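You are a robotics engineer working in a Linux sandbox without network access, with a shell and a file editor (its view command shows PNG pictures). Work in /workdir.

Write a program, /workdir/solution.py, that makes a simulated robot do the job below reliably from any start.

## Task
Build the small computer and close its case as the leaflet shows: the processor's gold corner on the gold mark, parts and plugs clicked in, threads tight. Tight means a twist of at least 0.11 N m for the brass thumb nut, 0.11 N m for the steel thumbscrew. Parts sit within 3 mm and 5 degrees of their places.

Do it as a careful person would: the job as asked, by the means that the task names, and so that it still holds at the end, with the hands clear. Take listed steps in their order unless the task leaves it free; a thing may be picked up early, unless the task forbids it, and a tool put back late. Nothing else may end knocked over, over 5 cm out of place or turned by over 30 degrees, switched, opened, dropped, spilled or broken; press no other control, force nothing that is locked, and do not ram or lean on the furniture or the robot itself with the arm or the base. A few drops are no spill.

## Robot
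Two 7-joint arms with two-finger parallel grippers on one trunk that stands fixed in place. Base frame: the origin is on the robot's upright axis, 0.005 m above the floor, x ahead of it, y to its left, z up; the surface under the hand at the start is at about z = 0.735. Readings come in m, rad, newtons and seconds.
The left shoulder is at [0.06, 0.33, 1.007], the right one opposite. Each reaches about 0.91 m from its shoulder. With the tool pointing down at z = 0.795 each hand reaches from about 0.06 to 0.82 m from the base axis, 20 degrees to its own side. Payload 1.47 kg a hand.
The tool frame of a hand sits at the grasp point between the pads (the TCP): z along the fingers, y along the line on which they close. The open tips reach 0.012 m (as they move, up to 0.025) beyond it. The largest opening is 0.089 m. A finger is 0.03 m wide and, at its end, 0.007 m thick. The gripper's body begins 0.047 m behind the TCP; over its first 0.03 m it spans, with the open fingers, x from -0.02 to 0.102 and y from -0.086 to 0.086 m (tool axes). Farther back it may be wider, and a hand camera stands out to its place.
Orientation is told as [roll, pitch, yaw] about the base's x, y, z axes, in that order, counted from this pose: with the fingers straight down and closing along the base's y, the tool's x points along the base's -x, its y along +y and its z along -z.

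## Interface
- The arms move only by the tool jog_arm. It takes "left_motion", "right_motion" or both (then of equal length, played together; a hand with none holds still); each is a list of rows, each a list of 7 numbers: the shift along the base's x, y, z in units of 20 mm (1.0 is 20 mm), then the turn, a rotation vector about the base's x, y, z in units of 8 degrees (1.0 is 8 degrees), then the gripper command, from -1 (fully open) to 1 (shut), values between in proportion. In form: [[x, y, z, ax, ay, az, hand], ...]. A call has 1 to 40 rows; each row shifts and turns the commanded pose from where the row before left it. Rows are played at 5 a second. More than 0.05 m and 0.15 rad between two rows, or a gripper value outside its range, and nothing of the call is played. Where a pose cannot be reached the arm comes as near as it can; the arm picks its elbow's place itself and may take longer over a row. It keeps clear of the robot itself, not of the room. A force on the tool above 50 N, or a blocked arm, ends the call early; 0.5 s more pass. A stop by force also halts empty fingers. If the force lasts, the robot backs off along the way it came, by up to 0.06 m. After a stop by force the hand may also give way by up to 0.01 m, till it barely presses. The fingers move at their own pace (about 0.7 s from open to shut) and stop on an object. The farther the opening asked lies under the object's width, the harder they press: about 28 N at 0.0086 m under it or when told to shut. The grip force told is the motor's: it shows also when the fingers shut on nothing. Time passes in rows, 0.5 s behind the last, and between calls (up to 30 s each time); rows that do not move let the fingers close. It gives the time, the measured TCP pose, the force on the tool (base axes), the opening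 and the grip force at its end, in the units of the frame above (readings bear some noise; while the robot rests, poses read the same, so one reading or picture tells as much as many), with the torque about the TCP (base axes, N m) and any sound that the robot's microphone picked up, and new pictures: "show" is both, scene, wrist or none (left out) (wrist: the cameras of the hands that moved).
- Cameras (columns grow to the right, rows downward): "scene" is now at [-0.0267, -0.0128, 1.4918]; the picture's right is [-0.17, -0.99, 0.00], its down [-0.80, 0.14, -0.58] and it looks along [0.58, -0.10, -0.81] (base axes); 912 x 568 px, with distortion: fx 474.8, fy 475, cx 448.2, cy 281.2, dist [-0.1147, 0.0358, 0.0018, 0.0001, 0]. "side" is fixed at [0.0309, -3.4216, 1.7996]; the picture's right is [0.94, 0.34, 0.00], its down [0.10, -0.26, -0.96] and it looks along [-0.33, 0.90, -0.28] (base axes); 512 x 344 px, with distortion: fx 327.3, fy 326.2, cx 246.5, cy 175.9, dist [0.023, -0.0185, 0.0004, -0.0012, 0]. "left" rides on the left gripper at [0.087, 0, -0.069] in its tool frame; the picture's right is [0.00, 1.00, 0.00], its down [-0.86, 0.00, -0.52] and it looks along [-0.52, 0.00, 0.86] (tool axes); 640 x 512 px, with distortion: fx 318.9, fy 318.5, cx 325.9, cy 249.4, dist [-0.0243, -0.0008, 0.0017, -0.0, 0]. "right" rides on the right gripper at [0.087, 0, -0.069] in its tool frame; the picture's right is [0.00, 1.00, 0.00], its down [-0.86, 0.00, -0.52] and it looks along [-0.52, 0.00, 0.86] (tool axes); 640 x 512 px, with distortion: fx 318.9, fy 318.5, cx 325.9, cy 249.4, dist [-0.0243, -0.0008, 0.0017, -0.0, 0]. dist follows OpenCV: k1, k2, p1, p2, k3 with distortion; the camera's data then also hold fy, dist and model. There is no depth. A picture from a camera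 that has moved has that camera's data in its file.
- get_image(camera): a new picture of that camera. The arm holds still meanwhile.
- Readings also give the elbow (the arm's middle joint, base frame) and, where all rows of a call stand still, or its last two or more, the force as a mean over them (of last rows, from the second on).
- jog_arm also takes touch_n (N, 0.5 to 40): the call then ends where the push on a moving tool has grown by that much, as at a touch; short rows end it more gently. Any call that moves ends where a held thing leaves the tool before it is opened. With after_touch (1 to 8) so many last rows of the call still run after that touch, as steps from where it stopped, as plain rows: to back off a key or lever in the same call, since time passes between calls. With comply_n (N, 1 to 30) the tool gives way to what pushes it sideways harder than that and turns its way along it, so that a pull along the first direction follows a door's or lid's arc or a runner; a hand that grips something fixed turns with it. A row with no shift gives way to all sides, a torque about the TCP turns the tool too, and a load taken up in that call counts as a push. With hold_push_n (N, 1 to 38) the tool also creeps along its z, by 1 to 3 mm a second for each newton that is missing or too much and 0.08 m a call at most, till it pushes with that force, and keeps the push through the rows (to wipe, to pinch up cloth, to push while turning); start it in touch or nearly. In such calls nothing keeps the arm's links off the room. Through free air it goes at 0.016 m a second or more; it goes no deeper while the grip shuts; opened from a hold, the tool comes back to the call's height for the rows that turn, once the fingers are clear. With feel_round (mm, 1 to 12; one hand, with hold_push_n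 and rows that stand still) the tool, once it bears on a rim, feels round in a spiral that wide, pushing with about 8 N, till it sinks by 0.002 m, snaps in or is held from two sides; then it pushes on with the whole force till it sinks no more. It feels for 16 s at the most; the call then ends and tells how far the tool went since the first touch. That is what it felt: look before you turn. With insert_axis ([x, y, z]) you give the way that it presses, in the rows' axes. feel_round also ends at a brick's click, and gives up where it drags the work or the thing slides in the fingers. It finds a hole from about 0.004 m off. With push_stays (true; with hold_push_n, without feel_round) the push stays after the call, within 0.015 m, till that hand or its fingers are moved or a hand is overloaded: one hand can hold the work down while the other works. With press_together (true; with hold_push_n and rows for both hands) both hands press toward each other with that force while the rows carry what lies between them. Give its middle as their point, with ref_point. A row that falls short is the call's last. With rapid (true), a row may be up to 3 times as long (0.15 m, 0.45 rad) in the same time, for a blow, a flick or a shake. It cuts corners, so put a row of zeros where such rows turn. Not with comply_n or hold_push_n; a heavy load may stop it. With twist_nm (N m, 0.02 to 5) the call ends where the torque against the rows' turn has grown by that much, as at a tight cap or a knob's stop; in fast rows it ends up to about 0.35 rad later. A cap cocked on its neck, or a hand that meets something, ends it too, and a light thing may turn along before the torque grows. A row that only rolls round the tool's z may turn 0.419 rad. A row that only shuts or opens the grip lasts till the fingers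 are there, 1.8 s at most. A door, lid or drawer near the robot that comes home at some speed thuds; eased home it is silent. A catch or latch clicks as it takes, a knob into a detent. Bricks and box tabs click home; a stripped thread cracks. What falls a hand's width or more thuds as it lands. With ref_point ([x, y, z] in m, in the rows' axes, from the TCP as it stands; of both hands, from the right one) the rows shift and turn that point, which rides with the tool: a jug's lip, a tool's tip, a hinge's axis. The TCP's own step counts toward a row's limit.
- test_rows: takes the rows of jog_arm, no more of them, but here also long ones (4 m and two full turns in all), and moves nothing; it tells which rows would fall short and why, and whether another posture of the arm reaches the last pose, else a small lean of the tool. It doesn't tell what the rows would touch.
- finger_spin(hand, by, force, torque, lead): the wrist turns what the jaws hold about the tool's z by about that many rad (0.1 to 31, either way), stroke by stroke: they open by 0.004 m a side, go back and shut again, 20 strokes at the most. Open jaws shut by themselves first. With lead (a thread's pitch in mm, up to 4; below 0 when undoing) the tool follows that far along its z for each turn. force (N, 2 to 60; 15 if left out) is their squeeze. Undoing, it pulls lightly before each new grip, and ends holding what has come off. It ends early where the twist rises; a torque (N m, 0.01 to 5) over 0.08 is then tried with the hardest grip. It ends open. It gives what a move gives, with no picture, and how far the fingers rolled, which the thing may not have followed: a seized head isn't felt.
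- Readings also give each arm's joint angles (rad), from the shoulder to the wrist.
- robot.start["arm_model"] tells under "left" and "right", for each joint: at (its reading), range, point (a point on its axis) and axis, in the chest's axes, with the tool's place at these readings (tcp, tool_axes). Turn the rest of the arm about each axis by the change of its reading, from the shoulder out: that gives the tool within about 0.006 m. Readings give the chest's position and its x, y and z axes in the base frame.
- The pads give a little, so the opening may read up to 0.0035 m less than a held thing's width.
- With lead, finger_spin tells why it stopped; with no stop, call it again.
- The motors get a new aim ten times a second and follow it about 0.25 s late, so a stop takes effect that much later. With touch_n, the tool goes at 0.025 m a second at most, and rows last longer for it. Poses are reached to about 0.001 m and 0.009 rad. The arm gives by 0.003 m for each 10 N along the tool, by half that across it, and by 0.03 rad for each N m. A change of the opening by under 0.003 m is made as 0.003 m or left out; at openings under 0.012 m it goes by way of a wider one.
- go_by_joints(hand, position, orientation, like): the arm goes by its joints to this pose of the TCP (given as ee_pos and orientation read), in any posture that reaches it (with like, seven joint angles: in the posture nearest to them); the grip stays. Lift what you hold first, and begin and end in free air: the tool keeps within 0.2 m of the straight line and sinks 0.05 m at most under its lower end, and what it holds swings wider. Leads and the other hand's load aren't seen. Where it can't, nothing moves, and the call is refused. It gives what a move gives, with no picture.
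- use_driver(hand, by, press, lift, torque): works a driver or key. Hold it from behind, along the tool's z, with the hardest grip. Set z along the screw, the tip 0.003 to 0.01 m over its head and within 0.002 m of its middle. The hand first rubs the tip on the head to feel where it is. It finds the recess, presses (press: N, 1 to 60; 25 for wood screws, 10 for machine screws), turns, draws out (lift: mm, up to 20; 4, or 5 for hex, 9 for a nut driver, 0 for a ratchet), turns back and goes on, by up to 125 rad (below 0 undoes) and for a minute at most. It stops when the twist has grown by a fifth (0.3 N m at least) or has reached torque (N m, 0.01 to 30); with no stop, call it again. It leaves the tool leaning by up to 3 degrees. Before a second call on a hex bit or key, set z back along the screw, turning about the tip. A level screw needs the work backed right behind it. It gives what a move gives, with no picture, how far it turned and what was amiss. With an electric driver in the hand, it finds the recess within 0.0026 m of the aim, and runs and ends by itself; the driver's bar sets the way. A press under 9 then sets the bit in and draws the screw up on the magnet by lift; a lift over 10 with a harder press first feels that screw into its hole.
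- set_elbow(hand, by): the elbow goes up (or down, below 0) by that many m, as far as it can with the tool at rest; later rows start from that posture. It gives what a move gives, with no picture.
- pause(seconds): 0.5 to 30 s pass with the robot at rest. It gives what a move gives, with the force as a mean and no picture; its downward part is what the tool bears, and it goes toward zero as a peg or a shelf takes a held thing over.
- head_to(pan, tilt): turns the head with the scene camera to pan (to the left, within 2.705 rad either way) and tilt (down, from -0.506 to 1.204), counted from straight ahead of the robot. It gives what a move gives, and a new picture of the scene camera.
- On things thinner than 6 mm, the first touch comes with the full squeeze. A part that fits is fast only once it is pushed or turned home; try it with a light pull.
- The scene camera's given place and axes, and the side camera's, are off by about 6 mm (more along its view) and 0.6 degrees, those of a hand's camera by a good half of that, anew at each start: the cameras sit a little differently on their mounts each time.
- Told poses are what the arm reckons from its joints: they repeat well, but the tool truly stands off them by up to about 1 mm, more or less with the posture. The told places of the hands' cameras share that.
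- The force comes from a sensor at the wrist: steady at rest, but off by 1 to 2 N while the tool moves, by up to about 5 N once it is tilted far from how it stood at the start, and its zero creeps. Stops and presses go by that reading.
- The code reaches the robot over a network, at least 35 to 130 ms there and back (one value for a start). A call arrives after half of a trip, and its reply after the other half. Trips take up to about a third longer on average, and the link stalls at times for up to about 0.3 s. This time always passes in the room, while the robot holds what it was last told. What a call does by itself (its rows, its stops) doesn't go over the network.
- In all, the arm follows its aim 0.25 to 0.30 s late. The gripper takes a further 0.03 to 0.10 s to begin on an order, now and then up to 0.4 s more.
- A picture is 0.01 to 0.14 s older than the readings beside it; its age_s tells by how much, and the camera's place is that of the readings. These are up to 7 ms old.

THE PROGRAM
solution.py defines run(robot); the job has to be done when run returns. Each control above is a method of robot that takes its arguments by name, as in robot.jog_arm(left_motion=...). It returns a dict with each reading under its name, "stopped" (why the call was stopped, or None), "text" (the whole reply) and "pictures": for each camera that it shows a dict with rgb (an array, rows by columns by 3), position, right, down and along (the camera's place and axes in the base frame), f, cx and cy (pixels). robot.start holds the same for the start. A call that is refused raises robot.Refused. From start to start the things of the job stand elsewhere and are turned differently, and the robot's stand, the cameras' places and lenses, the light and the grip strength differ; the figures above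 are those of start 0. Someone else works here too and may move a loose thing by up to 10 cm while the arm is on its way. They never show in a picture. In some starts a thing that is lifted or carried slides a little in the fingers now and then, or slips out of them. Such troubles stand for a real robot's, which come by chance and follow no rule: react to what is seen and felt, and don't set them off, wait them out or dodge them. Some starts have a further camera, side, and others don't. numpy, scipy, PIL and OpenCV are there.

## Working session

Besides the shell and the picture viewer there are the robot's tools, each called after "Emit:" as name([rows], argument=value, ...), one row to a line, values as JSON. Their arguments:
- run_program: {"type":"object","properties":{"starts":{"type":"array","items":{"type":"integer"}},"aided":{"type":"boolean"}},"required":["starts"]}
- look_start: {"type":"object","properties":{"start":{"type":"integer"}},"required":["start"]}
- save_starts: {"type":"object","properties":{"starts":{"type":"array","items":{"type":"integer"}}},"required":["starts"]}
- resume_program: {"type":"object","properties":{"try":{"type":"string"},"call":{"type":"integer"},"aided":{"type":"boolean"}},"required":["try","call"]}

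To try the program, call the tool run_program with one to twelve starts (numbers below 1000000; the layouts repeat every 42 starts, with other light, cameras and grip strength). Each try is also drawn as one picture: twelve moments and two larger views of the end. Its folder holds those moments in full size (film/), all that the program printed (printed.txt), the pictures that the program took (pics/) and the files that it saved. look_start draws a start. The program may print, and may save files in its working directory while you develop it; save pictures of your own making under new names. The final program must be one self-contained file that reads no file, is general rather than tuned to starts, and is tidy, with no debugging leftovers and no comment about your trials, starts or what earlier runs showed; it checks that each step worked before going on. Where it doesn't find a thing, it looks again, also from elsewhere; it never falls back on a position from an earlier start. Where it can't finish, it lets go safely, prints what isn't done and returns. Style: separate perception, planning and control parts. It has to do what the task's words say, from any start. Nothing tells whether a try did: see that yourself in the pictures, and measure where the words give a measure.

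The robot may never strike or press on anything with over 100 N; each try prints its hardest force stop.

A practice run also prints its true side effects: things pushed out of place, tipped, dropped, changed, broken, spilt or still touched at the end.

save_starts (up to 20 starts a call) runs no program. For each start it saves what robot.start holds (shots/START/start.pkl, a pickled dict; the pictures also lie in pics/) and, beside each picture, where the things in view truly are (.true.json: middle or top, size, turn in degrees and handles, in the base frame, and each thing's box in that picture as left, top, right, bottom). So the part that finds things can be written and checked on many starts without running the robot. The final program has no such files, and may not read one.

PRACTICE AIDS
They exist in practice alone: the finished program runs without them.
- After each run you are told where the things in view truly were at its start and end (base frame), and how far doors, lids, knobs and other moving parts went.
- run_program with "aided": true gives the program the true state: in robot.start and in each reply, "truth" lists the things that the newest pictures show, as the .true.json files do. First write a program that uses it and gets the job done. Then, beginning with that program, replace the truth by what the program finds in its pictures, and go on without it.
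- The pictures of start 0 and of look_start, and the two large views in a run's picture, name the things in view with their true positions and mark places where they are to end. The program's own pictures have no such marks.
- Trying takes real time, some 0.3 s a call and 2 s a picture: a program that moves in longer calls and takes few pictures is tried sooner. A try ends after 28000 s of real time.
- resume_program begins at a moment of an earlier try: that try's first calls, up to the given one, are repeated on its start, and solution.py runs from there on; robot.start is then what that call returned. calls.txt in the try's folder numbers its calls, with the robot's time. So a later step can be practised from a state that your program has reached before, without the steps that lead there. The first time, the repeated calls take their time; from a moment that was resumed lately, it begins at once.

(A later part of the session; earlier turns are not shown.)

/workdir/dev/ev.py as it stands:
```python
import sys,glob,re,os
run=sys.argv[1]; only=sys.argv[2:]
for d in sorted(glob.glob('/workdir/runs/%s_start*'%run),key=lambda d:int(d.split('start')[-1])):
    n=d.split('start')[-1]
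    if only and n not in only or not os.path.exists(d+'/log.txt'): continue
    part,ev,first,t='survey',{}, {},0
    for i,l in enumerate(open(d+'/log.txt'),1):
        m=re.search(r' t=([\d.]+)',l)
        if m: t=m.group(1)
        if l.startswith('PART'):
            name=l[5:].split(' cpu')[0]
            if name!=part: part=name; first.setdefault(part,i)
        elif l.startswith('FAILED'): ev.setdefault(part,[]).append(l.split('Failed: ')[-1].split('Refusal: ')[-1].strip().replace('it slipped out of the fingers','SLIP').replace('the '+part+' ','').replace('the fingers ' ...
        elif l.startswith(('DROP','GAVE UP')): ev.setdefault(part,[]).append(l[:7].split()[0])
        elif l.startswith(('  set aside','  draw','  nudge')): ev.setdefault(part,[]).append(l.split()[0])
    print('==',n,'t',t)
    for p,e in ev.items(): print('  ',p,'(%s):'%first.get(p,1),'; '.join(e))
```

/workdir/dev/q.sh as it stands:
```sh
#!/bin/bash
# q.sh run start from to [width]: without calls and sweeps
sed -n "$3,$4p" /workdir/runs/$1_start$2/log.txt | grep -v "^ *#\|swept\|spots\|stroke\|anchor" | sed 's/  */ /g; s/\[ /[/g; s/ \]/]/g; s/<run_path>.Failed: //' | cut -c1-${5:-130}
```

Emit:
run_program(starts=[67,70,71,72,73,84,85,86,87])

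```text
start 67: the program ran to its end; ended at 223 s after 149 calls; force stops 0; side effects: none; picture: runs/026_start67/film.png
truly, at the start (base frame, m): black case hood middle [0.525, -0.473, 0.82], turned -160.0 degrees; square processor middle [0.38, 0.055, 0.762], turned -94.0 degrees; low fan cooler middle [0.465, 0.186, 0.763], turned -11.0 degrees; blue memory module middle [0.627, 0.37, 0.765], turned -89.0 degrees; blue memory module middle [0.628, 0.332, 0.765], turned -89.0 degrees; green network card middle [0.631, 0.283, 0.786], turned -89.0 degrees; red sound card middle [0.631, 0.237, 0.786], turned -89.0 degrees; solid-state disk middle [0.499, 0.373, 0.798], turned -91.0 degrees; solid-state disk middle [0.459, 0.374, 0.798], turned -91.0 degrees; solid-state disk middle [0.419, 0.375, 0.798], turned -91.0 degrees; clock cell middle [0.376, -0.002, 0.757], turned -94.0 degrees; brass thumb nut middle [0.424, -0.016, 0.751], turned -16.0 degrees; brass thumb nut middle [0.321, -0.102, 0.751], turned 146.0 degrees; orange heat sink middle [0.689, 0.17, 0.753], turned -17.0 degrees; white case fan middle [0.554, 0.159, 0.773], turned -120.0 degrees; black power plug middle [0.596, -0.223, 0.795], turned 86.0 degrees
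truly, at the end (base frame, m): black case hood middle [0.525, -0.473, 0.82], turned -160.0 degrees; square processor middle [0.38, 0.055, 0.762], turned -94.0 degrees; low fan cooler middle [0.465, 0.186, 0.763], turned -11.0 degrees; blue memory module middle [0.627, 0.367, 0.765], turned -89.0 degrees; blue memory module middle [0.628, 0.33, 0.765], turned -89.0 degrees; green network card middle [0.62, 0.064, 0.798], turned -94.0 degrees; red sound card middle [0.617, 0.024, 0.798], turned -94.0 degrees; solid-state disk middle [0.499, 0.373, 0.798], turned -91.0 degrees; solid-state disk middle [0.459, 0.374, 0.798], turned -91.0 degrees; clock cell middle [0.376, -0.002, 0.757], turned -94.0 degrees; brass thumb nut middle [0.424, -0.016, 0.751], turned -16.0 degrees; brass thumb nut middle [0.321, -0.102, 0.751], turned 146.0 degrees; orange heat sink middle [0.689, 0.17, 0.753], turned -17.0 degrees; white case fan middle [0.65, -0.055, 0.824], turned -94.0 degrees; black power plug middle [0.596, -0.223, 0.795], turned 86.0 degrees; red data plug middle [0.545, -0.22, 0.794], turned 145.0 degrees

start 70: the program ran to its end; ended at 541 s after 353 calls; force stops 0; side effects: none; picture: runs/026_start70/film.png
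truly, at the start (base frame, m): black case hood middle [0.566, -0.413, 0.825], turned -109.0 degrees; square processor middle [0.307, 0.108, 0.767], turned -87.0 degrees; low fan cooler middle [0.368, 0.418, 0.769], turned -78.0 degrees; blue memory module middle [0.522, 0.582, 0.771], turned -85.0 degrees; blue memory module middle [0.526, 0.545, 0.771], turned -85.0 degrees; green network card middle [0.532, 0.496, 0.792], turned -85.0 degrees; red sound card middle [0.536, 0.45, 0.792], turned -85.0 degrees; solid-state disk middle [0.384, 0.524, 0.804], turned -108.0 degrees; solid-state disk middle [0.346, 0.537, 0.804], turned -108.0 degrees; solid-state disk middle [0.309, 0.549, 0.804], turned -108.0 degrees; clock cell middle [0.31, 0.051, 0.763], turned -87.0 degrees; brass thumb nut middle [0.292, 0.185, 0.756], turned 98.0 degrees; brass thumb nut middle [0.282, 0.282, 0.756], turned -7.0 degrees; orange heat sink middle [0.346, 0.321, 0.759], turned -132.0 degrees; white case fan middle [0.576, 0.339, 0.761], turned 21.0 degrees; black power plug middle [0.549, -0.052, 0.8], turned 91.0 degrees
truly, at the end (base frame, m): black case hood middle [0.566, -0.413, 0.825], turned -109.0 degrees; square processor middle [0.307, 0.108, 0.767], turned -87.0 degrees; low fan cooler middle [0.368, 0.418, 0.769], turned -78.0 degrees; blue memory module middle [0.488, 0.069, 0.782], turned -89.0 degrees; blue memory module middle [0.487, 0.093, 0.782], turned -89.0 degrees; green network card middle [0.532, 0.497, 0.792], turned -85.0 degrees; red sound card middle [0.536, 0.451, 0.792], turned -85.0 degrees; solid-state disk middle [0.384, 0.524, 0.804], turned -108.0 degrees; solid-state disk middle [0.346, 0.537, 0.804], turned -108.0 degrees; solid-state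 disk middle [0.309, 0.549, 0.804], turned -108.0 degrees; clock cell middle [0.31, 0.051, 0.763], turned -87.0 degrees; brass thumb nut middle [0.292, 0.185, 0.756], turned 98.0 degrees; brass thumb nut middle [0.282, 0.282, 0.756], turned -7.0 degrees; orange heat sink middle [0.346, 0.321, 0.759], turned -132.0 degrees; white case fan middle [0.575, 0.34, 0.761], turned 21.0 degrees; black power plug middle [0.549, -0.052, 0.8], turned 91.0 degrees

start 71: the program ran to its end; ended at 266 s after 170 calls; force stops 0; side effects: none; picture: runs/026_start71/film.png
truly, at the start (base frame, m): black case hood middle [0.659, -0.184, 0.812], turned -1.0 degrees; square processor middle [0.345, 0.232, 0.754], turned -83.0 degrees; low fan cooler middle [0.526, 0.712, 0.756], turned 101.0 degrees; blue memory module middle [0.501, 0.596, 0.758], turned -89.0 degrees; blue memory module middle [0.501, 0.558, 0.758], turned -89.0 degrees; green network card middle [0.504, 0.509, 0.778], turned -90.0 degrees; red sound card middle [0.504, 0.463, 0.778], turned -90.0 degrees; solid-state disk middle [0.361, 0.554, 0.791], turned -82.0 degrees; solid-state disk middle [0.321, 0.549, 0.791], turned -82.0 degrees; solid-state disk middle [0.281, 0.543, 0.791], turned -82.0 degrees; clock cell middle [0.352, 0.175, 0.749], turned -83.0 degrees; brass thumb nut middle [0.315, 0.006, 0.743], turned 29.0 degrees; brass thumb nut middle [0.44, 0.36, 0.743], turned 152.0 degrees; orange heat sink middle [0.543, 0.386, 0.746], turned -138.0 degrees; white case fan middle [0.313, 0.4, 0.748], turned 3.0 degrees; black power plug middle [0.588, -0.001, 0.787], turned 97.0 degrees
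truly, at the end (base frame, m): black case hood middle [0.659, -0.184, 0.812], turned -1.0 degrees; low fan cooler middle [0.526, 0.712, 0.756], turned 101.0 degrees; blue memory module middle [0.514, 0.113, 0.769], turned -83.0 degrees; green network card middle [0.504, 0.509, 0.778], turned -90.0 degrees; red sound card middle [0.504, 0.463, 0.778], turned -90.0 degrees; solid-state disk middle [0.361, 0.554, 0.791], turned -82.0 degrees; solid-state disk middle [0.321, 0.549, 0.791], turned -82.0 degrees; solid-state disk middle [0.281, 0.543, 0.791], turned -82.0 degrees; brass thumb nut middle [0.315, 0.006, 0.743], turned 29.0 degrees; white case fan middle [0.61, 0.175, 0.816], turned -83.0 degrees; steel thumbscrew middle [0.367, -0.144, 0.744], turned 70.0 degrees; steel thumbscrew middle [0.393, -0.209, 0.744], turned 9.0 degrees; disk holder middle [0.321, 0.549, 0.751], turned -82.0 degrees; card holder middle [0.502, 0.528, 0.749], turned -89.0 degrees

start 72: the program ran to its end; ended at 251 s after 165 calls; force stops 0; side effects: none; picture: runs/026_start72/film.png
truly, at the start (base frame, m): black case hood middle [0.678, -0.297, 0.812], turned -178.0 degrees; square processor middle [0.321, 0.14, 0.754], turned -87.0 degrees; low fan cooler middle [0.359, 0.325, 0.756], turned -87.0 degrees; blue memory module middle [0.588, 0.439, 0.758], turned -104.0 degrees; blue memory module middle [0.579, 0.402, 0.758], turned -104.0 degrees; green network card middle [0.569, 0.354, 0.779], turned -104.0 degrees; red sound card middle [0.558, 0.309, 0.779], turned -104.0 degrees; solid-state disk middle [0.39, 0.419, 0.791], turned -85.0 degrees; solid-state disk middle [0.351, 0.416, 0.791], turned -85.0 degrees; solid-state disk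 middle [0.311, 0.413, 0.791], turned -85.0 degrees; clock cell middle [0.325, 0.083, 0.75], turned -87.0 degrees; brass thumb nut middle [0.272, -0.11, 0.741], turned 76.0 degrees; brass thumb nut middle [0.35, 0.042, 0.746], turned -133.0 degrees; orange heat sink middle [0.275, 0.497, 0.746], turned 32.0 degrees; white case fan middle [0.391, 0.251, 0.748], turned -19.0 degrees; black power plug middle [0.571, -0.109, 0.788], turned 93.0 degrees
truly, at the end (base frame, m): black case hood middle [0.678, -0.297, 0.812], turned -178.0 degrees; square processor middle [0.321, 0.14, 0.754], turned -87.0 degrees; low fan cooler middle [0.359, 0.325, 0.756], turned -87.0 degrees; blue memory module middle [0.587, 0.438, 0.758], turned -103.0 degrees; blue memory module middle [0.578, 0.401, 0.758], turned -103.0 degrees; green network card middle [0.558, 0.179, 0.79], turned -86.0 degrees; red sound card middle [0.56, 0.139, 0.79], turned -86.0 degrees; solid-state disk middle [0.39, 0.419, 0.791], turned -85.0 degrees; solid-state disk middle [0.351, 0.416, 0.791], turned -85.0 degrees; solid-state disk middle [0.311, 0.413, 0.791], turned -85.0 degrees; clock cell middle [0.325, 0.083, 0.75], turned -87.0 degrees; brass thumb nut middle [0.272, -0.11, 0.741], turned 76.0 degrees; brass thumb nut middle [0.35, 0.042, 0.746], turned -133.0 degrees; orange heat sink middle [0.275, 0.497, 0.746], turned 32.0 degrees; white case fan middle [0.603, 0.065, 0.816], turned -86.0 degrees; black power plug middle [0.571, -0.109, 0.788], turned 93.0 degrees

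start 73: the program ran to its end; ended at 869 s after 409 calls; force stops 0; side effects: none; picture: runs/026_start73/film.png
truly, at the start (base frame, m): black case hood middle [0.446, -0.47, 0.823], turned -176.0 degrees; square processor middle [0.377, 0.131, 0.765], turned -98.0 degrees; low fan cooler middle [0.55, 0.562, 0.767], turned -104.0 degrees; blue memory module middle [0.646, 0.418, 0.769], turned -96.0 degrees; blue memory module middle [0.642, 0.38, 0.769], turned -96.0 degrees; green network card middle [0.639, 0.331, 0.79], turned -96.0 degrees; red sound card middle [0.634, 0.285, 0.79], turned -96.0 degrees; solid-state disk middle [0.502, 0.428, 0.802], turned -102.0 degrees; solid-state disk middle [0.463, 0.437, 0.802], turned -102.0 degrees; solid-state disk middle [0.424, 0.446, 0.802], turned -102.0 degrees; clock cell middle [0.369, 0.075, 0.761], turned -98.0 degrees; brass thumb nut middle [0.445, 0.315, 0.754], turned -155.0 degrees; brass thumb nut middle [0.61, -0.248, 0.754], turned 80.0 degrees; orange heat sink middle [0.36, 0.216, 0.757], turned 121.0 degrees; white case fan middle [0.552, 0.206, 0.759], turned 19.0 degrees; black power plug middle [0.562, -0.177, 0.798], turned 83.0 degrees
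truly, at the end (base frame, m): black case hood middle [0.527, -0.025, 0.829], turned -98.0 degrees; square processor middle [0.377, 0.131, 0.765], turned -98.0 degrees; low fan cooler middle [0.55, 0.562, 0.767], turned -104.0 degrees; blue memory module middle [0.646, 0.418, 0.769], turned -96.0 degrees; blue memory module middle [0.642, 0.38, 0.769], turned -96.0 degrees; green network card middle [0.639, 0.331, 0.79], turned -96.0 degrees; red sound card middle [0.634, 0.285, 0.79], turned -96.0 degrees; solid-state disk middle [0.502, 0.428, 0.802], turned -102.0 degrees; solid-state disk middle [0.463, 0.437, 0.802], turned -102.0 degrees; solid-state disk middle [0.424, 0.446, 0.802], turned -102.0 degrees; clock cell middle [0.369, 0.075, 0.761], turned -98.0 degrees; brass thumb nut middle [0.445, 0.315, 0.754], turned -155.0 degrees; brass thumb nut middle [0.61, -0.248, 0.754], turned 80.0 degrees; orange heat sink middle [0.36, 0.216, 0.757], turned 121.0 degrees; white case fan middle [0.627, -0.013, 0.827], turned -98.0 degrees; steel thumbscrew middle [0.638, 0.039, 0.873], turned 17.0 degrees

start 84: the program ran to its end; ended at 387 s after 243 calls; force stops 0; side effects: none; picture: runs/026_start84/film.png
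truly, at the start (base frame, m): black case hood middle [0.526, -0.434, 0.811], turned 178.0 degrees; square processor middle [0.415, 0.077, 0.753], turned -104.0 degrees; low fan cooler middle [0.463, 0.26, 0.755], turned -102.0 degrees; blue memory module middle [0.752, 0.386, 0.757], turned -113.0 degrees; blue memory module middle [0.737, 0.351, 0.757], turned -113.0 degrees; green network card middle [0.72, 0.305, 0.778], turned -113.0 degrees; red sound card middle [0.702, 0.263, 0.778], turned -113.0 degrees; solid-state disk middle [0.552, 0.373, 0.79], turned -108.0 degrees; solid-state disk middle [0.514, 0.386, 0.79], turned -108.0 degrees; solid-state disk middle [0.476, 0.398, 0.79], turned -108.0 degrees; clock cell middle [0.401, 0.022, 0.749], turned -104.0 degrees; brass thumb nut middle [0.733, 0.145, 0.742], turned -134.0 degrees; brass thumb nut middle [0.366, 0.149, 0.742], turned -28.0 degrees; orange heat sink middle [0.612, 0.466, 0.745], turned -45.0 degrees; white case fan middle [0.555, 0.182, 0.747], turned 76.0 degrees; black power plug middle [0.572, -0.214, 0.786], turned 76.0 degrees
truly, at the end (base frame, m): black case hood middle [0.526, -0.434, 0.811], turned 178.0 degrees; square processor middle [0.56, -0.007, 0.759], turned -103.0 degrees; low fan cooler middle [0.463, 0.26, 0.755], turned -102.0 degrees; blue memory module middle [0.752, 0.386, 0.757], turned -113.0 degrees; blue memory module middle [0.737, 0.351, 0.757], turned -113.0 degrees; green network card middle [0.72, 0.305, 0.778], turned -113.0 degrees; red sound card middle [0.702, 0.263, 0.778], turned -113.0 degrees; solid-state disk middle [0.552, 0.373, 0.79], turned -108.0 degrees; solid-state disk middle [0.514, 0.386, 0.79], turned -108.0 degrees; solid-state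 disk middle [0.476, 0.398, 0.79], turned -108.0 degrees; clock cell middle [0.408, 0.019, 0.749], turned -105.0 degrees; brass thumb nut middle [0.733, 0.145, 0.742], turned -134.0 degrees; brass thumb nut middle [0.366, 0.149, 0.742], turned -28.0 degrees; orange heat sink middle [0.523, 0.08, 0.762], turned 75.0 degrees; white case fan middle [0.555, 0.182, 0.747], turned 76.0 degrees; black power plug middle [0.572, -0.214, 0.786], turned 76.0 degrees

start 85: the program ran to its end; ended at 772 s after 335 calls; force stops 0; side effects: none; picture: runs/026_start85/film.png
truly, at the start (base frame, m): black case hood middle [0.362, -0.483, 0.817], turned -97.0 degrees; square processor middle [0.362, 0.039, 0.76], turned -100.0 degrees; low fan cooler middle [0.479, 0.223, 0.761], turned -108.0 degrees; blue memory module middle [0.672, 0.253, 0.763], turned -110.0 degrees; blue memory module middle [0.659, 0.218, 0.763], turned -110.0 degrees; green network card middle [0.644, 0.171, 0.784], turned -110.0 degrees; red sound card middle [0.628, 0.128, 0.784], turned -110.0 degrees; solid-state disk middle [0.479, 0.342, 0.796], turned -122.0 degrees; solid-state disk middle [0.445, 0.363, 0.796], turned -122.0 degrees; solid-state disk middle [0.411, 0.384, 0.796], turned -122.0 degrees; clock cell middle [0.353, -0.017, 0.755], turned -100.0 degrees; brass thumb nut middle [0.312, 0.008, 0.748], turned 4.0 degrees; brass thumb nut middle [0.372, -0.085, 0.748], turned 171.0 degrees; orange heat sink middle [0.45, 0.125, 0.751], turned -173.0 degrees; white case fan middle [0.372, 0.143, 0.754], turned -31.0 degrees; black power plug middle [0.549, -0.259, 0.793], turned 80.0 degrees
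truly, at the end (base frame, m): black case hood middle [0.52, -0.107, 0.823], turned -100.0 degrees; square processor middle [0.362, 0.039, 0.76], turned -100.0 degrees; low fan cooler middle [0.479, 0.223, 0.761], turned -108.0 degrees; blue memory module middle [0.672, 0.253, 0.763], turned -110.0 degrees; green network card middle [0.644, 0.171, 0.784], turned -110.0 degrees; red sound card middle [0.628, 0.128, 0.784], turned -110.0 degrees; solid-state disk middle [0.479, 0.342, 0.796], turned -122.0 degrees; solid-state disk middle [0.445, 0.363, 0.796], turned -122.0 degrees; solid-state disk middle [0.411, 0.384, 0.796], turned -122.0 degrees; clock cell middle [0.353, -0.017, 0.755], turned -100.0 degrees; brass thumb nut middle [0.312, 0.008, 0.748], turned 4.0 degrees; white case fan middle [0.372, 0.143, 0.754], turned -31.0 degrees; steel thumbscrew middle [0.633, -0.047, 0.868], turned 73.0 degrees; steel thumbscrew middle [0.607, -0.201, 0.868], turned 6.0 degrees; disk holder middle [0.445, 0.363, 0.756], turned -122.0 degrees

start 86: the program ran to its end; ended at 996 s after 451 calls; force stops 0; side effects: mini nut on the floor; picture: runs/026_start86/film.png
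truly, at the start (base frame, m): black case hood middle [0.713, -0.467, 0.819], turned 101.0 degrees; square processor middle [0.451, -0.046, 0.761], turned -81.0 degrees; low fan cooler middle [0.494, 0.225, 0.763], turned -15.0 degrees; blue memory module middle [0.666, 0.332, 0.765], turned -80.0 degrees; blue memory module middle [0.672, 0.295, 0.765], turned -80.0 degrees; green network card middle [0.681, 0.247, 0.786], turned -81.0 degrees; red sound card middle [0.689, 0.201, 0.786], turned -81.0 degrees; solid-state disk middle [0.537, 0.364, 0.798], turned -97.0 degrees; solid-state disk middle [0.498, 0.369, 0.798], turned -97.0 degrees; solid-state disk middle [0.458, 0.374, 0.798], turned -97.0 degrees; clock cell middle [0.46, -0.103, 0.757], turned -81.0 degrees; brass thumb nut middle [0.409, 0.031, 0.75], turned 18.0 degrees; brass thumb nut middle [0.468, -0.306, 0.754], turned 10.0 degrees; orange heat sink middle [0.465, 0.128, 0.753], turned -86.0 degrees; white case fan middle [0.38, 0.176, 0.755], turned 98.0 degrees; black power plug middle [0.706, -0.223, 0.794], turned 96.0 degrees
truly, at the end (base frame, m): black case hood middle [0.639, -0.137, 0.825], turned -99.0 degrees; square processor middle [0.45, -0.046, 0.761], turned -84.0 degrees; low fan cooler middle [0.494, 0.225, 0.763], turned -15.0 degrees; green network card middle [0.681, 0.247, 0.786], turned -81.0 degrees; red sound card middle [0.689, 0.201, 0.786], turned -81.0 degrees; solid-state disk middle [0.537, 0.364, 0.798], turned -97.0 degrees; solid-state disk middle [0.498, 0.369, 0.798], turned -97.0 degrees; solid-state disk middle [0.458, 0.374, 0.798], turned -97.0 degrees; clock cell middle [0.455, -0.103, 0.757], turned -85.0 degrees; brass thumb nut middle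 [0.409, 0.031, 0.75], turned 18.0 degrees; brass thumb nut middle [0.263, -0.5, 0.01], turned -16.0 degrees; orange heat sink middle [0.465, 0.128, 0.753], turned -86.0 degrees; white case fan middle [0.38, 0.176, 0.755], turned 98.0 degrees; steel thumbscrew middle [0.753, -0.076, 0.869], turned 155.0 degrees; steel thumbscrew middle [0.729, -0.23, 0.869], turned -73.0 degrees; disk holder middle [0.498, 0.369, 0.758], turned -97.0 degrees

start 87: the program ran to its end; ended at 783 s after 400 calls; force stops 0; side effects: none; picture: runs/026_start87/film.png
truly, at the start (base frame, m): black case hood middle [0.459, -0.449, 0.823], turned 87.0 degrees; square processor middle [0.3, 0.134, 0.766], turned -84.0 degrees; low fan cooler middle [0.316, 0.317, 0.767], turned 107.0 degrees; blue memory module middle [0.56, 0.517, 0.769], turned -81.0 degrees; blue memory module middle [0.566, 0.479, 0.769], turned -81.0 degrees; green network card middle [0.575, 0.431, 0.79], turned -81.0 degrees; red sound card middle [0.582, 0.386, 0.79], turned -81.0 degrees; solid-state disk middle [0.437, 0.47, 0.802], turned -105.0 degrees; solid-state disk middle [0.398, 0.481, 0.802], turned -105.0 degrees; solid-state disk middle [0.36, 0.491, 0.802], turned -105.0 degrees; clock cell middle [0.306, 0.077, 0.761], turned -84.0 degrees; brass thumb nut middle [0.299, 0.189, 0.754], turned -51.0 degrees; brass thumb nut middle [0.434, -0.202, 0.754], turned 119.0 degrees; orange heat sink middle [0.337, 0.24, 0.757], turned -83.0 degrees; white case fan middle [0.595, 0.276, 0.76], turned 12.0 degrees; black power plug middle [0.56, -0.103, 0.799], turned 96.0 degrees
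truly, at the end (base frame, m): black case hood middle [0.459, -0.449, 0.823], turned 87.0 degrees; low fan cooler middle [0.48, 0.087, 0.794], turned 96.0 degrees; blue memory module middle [0.56, 0.517, 0.769], turned -81.0 degrees; blue memory module middle [0.566, 0.479, 0.769], turned -81.0 degrees; green network card middle [0.575, 0.431, 0.79], turned -81.0 degrees; red sound card middle [0.582, 0.386, 0.79], turned -81.0 degrees; solid-state disk middle [0.437, 0.47, 0.802], turned -105.0 degrees; solid-state disk middle [0.398, 0.481, 0.802], turned -105.0 degrees; solid-state disk middle [0.36, 0.491, 0.802], turned -105.0 degrees; clock cell middle [0.306, 0.077, 0.761], turned -84.0 degrees; brass thumb nut middle [0.436, 0.083, 0.802], turned 81.0 degrees; brass thumb nut middle [0.523, 0.092, 0.802], turned 117.0 degrees; orange heat sink middle [0.337, 0.24, 0.757], turned -83.0 degrees; white case fan middle [0.595, 0.276, 0.76], turned 12.0 degrees; black power plug middle [0.56, -0.103, 0.799], turned 96.0 degrees; red data plug middle [0.509, -0.109, 0.797], turned 147.0 degrees
```

```bash
cd /workdir; python3 dev/ev.py 026; cat runs/026_start*/printed.txt | head; grep -h "orient" runs/026_start{67,70,71,84}/log.txt | sed 's/  */ /g' | cut -c1-150
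```

```text
== 67 t 223.4
== 70 t 541.4
   left memory module (4): DROP; SLIP@29; nudge; have no room to take the left memo@58; nudge; have no room to take the left memo@88; nudge; have no room to take the left memo@117; nudge; have no room to take the left memo@145; nudge; have no room to take the left memo@173; met something@199
   right memory module (304): DROP; SLIP@332
== 71 t 265.7
   right memory module (4): DROP; SLIP@30
   case fan (124): DROP; SLIP@151
== 72 t 250.7
== 73 t 869.0
== 84 t 387.3
   processor (4): DROP; SLIP@26; missed it@63; missed it@100
   heat sink (165): DROP; SLIP@187
== 85 t 771.9
== 86 t 996.1
   hood (5): nudge; have no room to take the right thu@14; set
   right thumbscrew (264): did not go into its seat@350; the right hand was stopped on its @359
== 87 t 783.1
 orient case fan [ 0.15 0.14 0.13 0.14 -0.08 -0.08 -0.08 -0.08] [ 0.15 0.14 0.13 0.14 -0.08 -0.08 -0.08 -0.08]
 orient case fan [ 0.22 0.21 0.21 0.22 -0.12 -0.12 -0.12 -0.12] [ 0.37 0.35 0.34 0.36 -0.2 -0.2 -0.19 -0.19]
 orient case fan [ 0.24 0.23 0.23 0.24 -0.14 -0.14 -0.14 -0.14] [ 0.61 0.59 0.57 0.6 -0.34 -0.34 -0.33 -0.33]
 orient left memory module [5.8 5.8 3.07 3.07] [35.8 5.8 3.07 3.07]
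 orient left memory module [21.84 30. 10.51 13.23] [21.84 30. 10.51 13.23]
 orient left memory module [25.8 33.85 17.37 19.71] [25.8 33.85 17.37 19.71]
 orient left memory module [23.31 35.33 15.07 16.84] [23.31 35.33 15.07 16.84]
 orient left memory module [35.03 22.88 13.3 13.2 ] [70.36 46.19 30.14 28.27]
 orient left memory module [42.43 25.55 15.9 15.48] [42.43 25.55 15.9 15.48]
 orient left memory module [43.28 34.24 14.73 15.29] [85.71 59.8 30.63 30.77]
 orient left memory module [20.97 5.76 7.14 7.06] [106.68 65.56 37.77 37.83]
 orient left memory module [29.23 38.85 13.45 12.13] [29.23 38.85 13.45 12.13]
 orient left memory module [24.63 13.2 10.42 11.18] [63.48 42.44 22.56 24.63]
 orient left memory module [25.15 17.01 13.75 13.46] [88.64 59.45 36.31 38.09]
 orient left memory module [24.28 14.74 6.98 19.97] [112.92 74.19 43.29 58.05]
 orient left memory module [16.44 10.26 6.55 6.53] [129.36 84.44 49.83 64.58]
 orient right memory module [6.38 6.38 2.29 2.29] [36.38 6.38 2.29 2.29]
 orient right memory module [7.46 7.46 3.99 3.99] [43.85 13.85 6.28 6.28]
 orient right memory module [28.24 28.24 17.85 17.83] [72.09 42.09 24.13 24.11]
 orient right memory module [8.03 8.03 4.51 4.51] [80.13 50.12 28.64 28.62]
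 orient right memory module [21.25 16.96 9.9 9.9 ] [101.37 67.08 38.54 38.52]
 orient right memory module [8.8 8.8 5.73 5.73] [38.8 8.8 5.73 5.73]
 orient right memory module [40.83 16.49 5.69 36. ] [40.83 16.49 5.69 36. ]
 orient right memory module [18.95 3.85 7.85 15.7 ] [59.78 20.34 13.54 51.7 ]
 orient right memory module [27.76 3.6 18.95 9.71] [87.53 23.94 32.49 61.4 ]
 orient right memory module [29.9 6.66 21.54 4.92] [117.43 30.6 54.02 66.33]
 orient right memory module [20.16 20.65 12.13 12.13] [137.59 51.25 66.15 78.46]
 orient case fan [ 0.88 0.83 0.82 0.84 -0.67 -0.67 -0.67 -0.68] [ 0.88 0.83 0.82 0.84 -0.67 -0.67 -0.67 -0.68]
 orient case fan [ 0.44 0.42 0.41 0.43 -0.32 -0.33 -0.33 -0.33] [ 1.32 1.25 1.23 1.27 -0.99 -0.99 -1. -1.01]
 orient case fan [ 1.99 2.09 2.05 1.95 -1.07 -1.07 -1.09 -1.09] [ 1.99 2.09 2.05 1.95 -1.07 -1.07 -1.09 -1.09]
 orient case fan [ 0.4 0.42 0.35 0.3 -0.33 -0.31 -0.33 -0.35] [ 2.49 2.47 2.29 2.29 -1.42 -1.39 -1.39 -1.44]
REFUSED left go_by_joints [ 0.61 0.29 -0.64 2.3 -0.77 -0.85 1.59] {'hand': array('left', dtype='<U4'), 'position': array([0.58, 0.17, 0.94]), 'orienta
 orient case fan [ 0.6 0.57 0.46 0.45 -0.54 -0.49 -0.49 -0.56] [ 3.09 3.04 2.76 2.74 -1.95 -1.87 -1.88 -2. ]
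 orient case fan [ 0.59 0.56 0.46 0.44 -0.5 -0.46 -0.48 -0.54] [ 3.68 3.6 3.22 3.19 -2.46 -2.34 -2.36 -2.54]
 orient processor [0.46 0. 0. 0. ] [0.46 0. 0. 0. ]
 orient processor [0. 6.95 0. 0. ] [0. 6.95 0. 0. ]
 orient processor [4.8 0. 0. 0.83] [11.75 0. 0. 0.83]
 orient processor [0. 0. 4.53 0. ] [0. 0. 4.53 0. ]
 orient processor [4.53 0. 0. 0. ] [9.06 0. 0. 0. ]
 orient processor [0. 5.37 0. 0. ] [0. 5.37 0. 0. ]
 orient processor [4.89 1.57 0. 0.07] [10.26 1.57 0. 0.07]
 orient processor [10.28 0. 0. 0. ] [20.55 1.57 0. 0.07]
 orient processor [8.01 0.74 0. 0. ] [28.55 2.32 0. 0.07]
 orient heat sink [191.96 10.55 6.36 27.38] [191.96 10.55 6.36 27.38]
 orient heat sink [117.43 84.92 -21.55 -10.33] [117.43 84.92 -21.55 -10.33]
 orient heat sink [ 63.01 38.96 45.85 -24.26] [180.44 123.89 24.3 -34.59]
 orient heat sink [ 83.94 17.34 33.02 -73.65] [ 264.38 141.23 57.32 -108.24]
 orient heat sink [ 68.39 -22.24 37.56 -107.53] [ 332.77 118.99 94.88 -215.78]
 orient heat sink [261.91 -11.54 113.68 60.24] [ 594.68 107.45 208.55 -155.54]
```

```bash
cd /workdir; dev/q.sh 026 86 1 2000 150 | head -70
```

```text
survey cpu 0.529915732
PART hood cpu 1
 nudge left [478.4 -132.7 784.7 180. 0. -58.1] [16.98 10.57 0.]
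FAILED the fingers have no room to take the right thumbscrew
search right thumbscrew (0.56 s0.49 c0.84 p0.00 n153 [494. -127. 751.]) (0.23 s0.62 c0.86 p0.00 n59 [397. 87. 751.]) (0.15 s0.46 c0.03 p0.00 n163 [460
search right thumbscrew (0.39 s0.34 c0.84 p0.00 n200 [494. -127. 750.]) (0.32 s0.37 c0.56 p0.00 n137 [406. 84. 749.]) (0.08 s0.48 c0.09 p0.00 n120 [46
 settle right thumbscrew 0.49 0.53 [0. 0. 0.01 0.02 -0. 0.] [1.23 0.06 0.34 0.04 -3.49 -0.]
 pick left 13 cost 2.42 width 18.0 open 22.3 [491.8 -112. 772.4 180. 0. 98.4]
 follow right thumbscrew near 0.48 far 0.48 c 0.81 n 124 moved [-1.06 -0.31 0.01 0. 0. 0.25]
 set aside [557.2 157. 787.2 -180. -0.2 98.7]
 pick right 0 cost 2.75 width 17.4 open 35.3 [722.5 -465.8 895.8 180. -0.1 -78.7]
 follow hood near 0.68 far 0.68 c 0.65 n 842 moved [-0.44 0.99 -0.7 -0.11 0.06 -0.16]
 seat cost 0.18 open 35.3 [625.6 -85.1 900.3 -180. 0. 96.1]
 watch 
 follow hood near 0.63 far 0.64 c 0.68 n 1897 moved [-0.46 0.72 -0.7 -0.13 0.21 0.24]
 over seat [0.19 0.46 126.35 0.35 0.08 -0.26]
 down? [-0.02 0.17 1.37 0.06 -0.04 -0.09]
 FELT hood [-0.02 0.17 1.37 0.06 -0.04 -0.09]
 follow hood near 0.72 far 0.72 c 0.76 n 2534 moved [-0.13 -0.05 1.98 0.33 0.04 -0.01]
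 RESULT hood [-0.14 0.39 1.98 0.33 0.01 -0.01]
PART left thumbscrew cpu 76
 pick right 16 cost 5.19 width 3.5 open 21.4 [412.1 97.2 771.7 180. 0. 33.5]
 follow left thumbscrew near 0.55 far 0.57 c 0.78 n 120 moved [0.14 0.21 0.01 -0. 0. 1.98]
 follow left thumbscrew near 0.36 far 0.66 c 0.10 n 35 moved [-0.26 1.43 -0.45 -0.21 1.74 -0.2]
 hand over 7 cost 5.19 + 0.94 [555.1 79.7 923.1 155.8 40.1 -125.1] [571.3 127.9 941.8 134.2 0.5 0.7]
 follow left thumbscrew near 0.53 far 0.57 c 0.05 n 38 moved [-0.05 -0.56 -0.7 0.08 1.14 0.38]
 follow left thumbscrew near 0.86 far 0.86 c 0.68 n 53 moved [0.71 -2.27 -0.23 -0.39 0.08 -0.01]
 seat cost 1.32 open 35.9 [723.4 4.1 897.5 179.9 -25.9 6.2]
 watch 
 follow left thumbscrew near 0.45 far 0.38 c 0.30 n 176 moved [-0.55 0.23 1.67 -0.04 0.54 -0.03]
 over seat [1.59 0.73 13.87 -0.07 0.13 0.04]
 down? [0.85 0.69 4.28 -0.13 0.07 0.02]
 wiggled 0.6 [0.9 0.78 4.3 0.24 -0.16 0.19] [-0.03 -0.04 -0.01]
 wiggled 1.2 [0.99 0.82 4.21 0.18 -0.27 -0.01] [0. -0.08 0.]
 FELT left thumbscrew [0.98 0.78 4.21 0.24 -0.27 0.13]
 started [0.82 0.98 4.61 -0.53 -0.32 -91.45]
 centre by [-0.9 1.09 6.56 0.09 0.04 0.]
 follow left thumbscrew near 0.67 far 0.80 c 0.95 n 57 moved [0.13 0.85 -4.11 -0.3 1.5 -0.]
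 RESULT left thumbscrew [-0.07 0.81 -4.1 -0.14 1.52 0.]
PART right thumbscrew cpu 87
search right thumbscrew (0.63 s0.56 c0.83 p0.00 n162 [563. 143. 751.])
search right thumbscrew (0.36 s0.32 c0.82 p0.00 n213 [562. 145. 749.]) (0.19 s0.23 c0.75 p0.00 n61 [392. -180. 750.]) (0.10 s0.29 c0.89 p0.00 n23 [346
 settle right thumbscrew 0.56 0.56 [-0.01 0.01 0. 0.07 -0. 0.] [-0.68 0.06 -0.12 0.29 1.14 0.]
 pick right 13 cost 7.90 width 18.0 open 35.9 [560.2 157.7 772. 180. 0. 99.1]
 follow right thumbscrew near 0.48 far 0.48 c 0.70 n 121 moved [0.17 0.58 0.01 0. 0. -0.36]
 follow right thumbscrew near 0.53 far 0.57 c 0.38 n 137 moved [-2. 0.98 2.33 -0.17 -1.92 -0.11]
 hand over 16 cost 7.82 + 1.31 [572.6 84.7 956.2 -104.4 -30.4 -1.1] [542.1 126.7 936.5 -104.3 29.9 -178.8]
 follow right thumbscrew near 0.63 far 0.67 c 0.63 n 129 moved [2.74 0.48 -3.53 -0.14 1.97 0.36]
 follow right thumbscrew near 0.53 far 0.53 c 0.71 n 111 moved [1.77 0.48 0. 0.09 -0.1 -0.14]
 follow right thumbscrew near 0.44 far 0.56 c 0.16 n 42 moved [-0.72 -0.55 0.34 0.07 1. -0.12]
 hand over 7 cost 5.06 + 0.83 [571. 134.2 907.7 -155.5 51. 90.9] [566.3 86.7 933.4 134.3 -34.8 -179.6]
 follow right thumbscrew near 0.41 far 0.46 c 0.10 n 45 moved [1.25 -0. -0.67 0. -0.65 -0.13]
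 follow right thumbscrew near 0.66 far 0.68 c 0.89 n 64 moved [-0.79 0.2 -0.29 -0.01 -0.06 -0.01]
 seat cost 1.21 open 35.9 [741.2 -153.3 897.5 179.9 -25.7 36.2]
 watch 
 follow right thumbscrew near 0.27 far 0.38 c 0.21 n 121 moved [3.81 1.08 -4.21 0.23 -1.07 0.05]
 over seat [-1.1 -2.02 19.66 -0.02 0.89 0.14]
 down? [0.41 0.16 8.48 -0.12 -0.2 0.09]
 wiggled 0.6 [0.39 0.22 8.45 0.09 -0.03 0.02] [0.12 0.09 0.11]
 wiggled 1.2 [0.26 0.14 8.44 0.09 0.09 0.08] [0.13 0.11 0.11]
 wiggled 1.8 [0.26 0.14 8.34 0.09 0.09 0.08] [0.12 0.1 0.1]
 wiggled 2.6 [0.27 0.14 8.33 0.19 0.2 0.07] [0.21 0.18 0.1]
FAILED the right thumbscrew did not go into its seat
 follow right thumbscrew near 0.32 far 0.39 c 0.22 n 109 moved [2.07 0.04 -1.98 -0.48 1.47 -0.25]
FAILED the right hand was stopped on its way
 follow right thumbscrew near 0.39 far 0.65 c 0.24 n 119 moved [-6.43 -0.14 9.68 -2.33 7.11 -1.1]
 hand over 16 cost 7.81 + 0.93 [560.8 86.1 947.4 -179.7 -54.1 89.6] [563. 135.5 918.1 176.1 54. 85.2]
 follow right thumbscrew near 0.74 far 0.74 c 0.28 n 118 moved [-0.29 0.37 -0.81 -0.21 -0.61 -0.09]
 follow right thumbscrew near 0.41 far 0.41 c 0.65 n 131 moved [1.75 0.01 -0.02 0.03 0.11 -0.04]
 follow right thumbscrew near 0.00 far 0.00 c 0.00 n 0 moved [0. 0. 0. 0. -0. -0.]
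```

```bash
cd /workdir; ls runs/026_start86/ | grep "^f_" | tr '\n' ' '; OMP_NUM_THREADS=1 python3 dev/fits.py 026_start86 right-thumbscrew size=220 cols=7 pad=18 && echo ok
```

```text
f_034_hood.pkl f_049_hood.pkl f_059_hood.pkl f_066_hood.pkl f_080_left-thumbscrew.pkl f_085_left-thumbscrew.pkl f_092_left-thumbscrew.pkl f_093_left-thumbscrew.pkl f_106_left-thumbscrew.pkl f_217_left-thumbscrew.pkl f_239_right-thumbscrew.pkl f_244_right-thumbscrew.pkl f_251_right-thumbscrew.pkl f_252_right-thumbscrew.pkl f_258_right-thumbscrew.pkl f_265_right-thumbscrew.pkl f_266_right-thumbscrew.pkl f_281_right-thumbscrew.pkl f_294_right-thumbscrew.pkl f_302_right-thumbscrew.pkl f_309_right-thumbscrew.pkl f_310_right-thumbscrew.pkl f_316_right-thumbscrew.pkl f_322_right-thumbscrew.pkl f_323_right-thumbscrew.pkl f_336_right-thumbscrew.pkl f_339_right-thumbscrew.pkl f_450_right-thumbscrew.pkl ok
```

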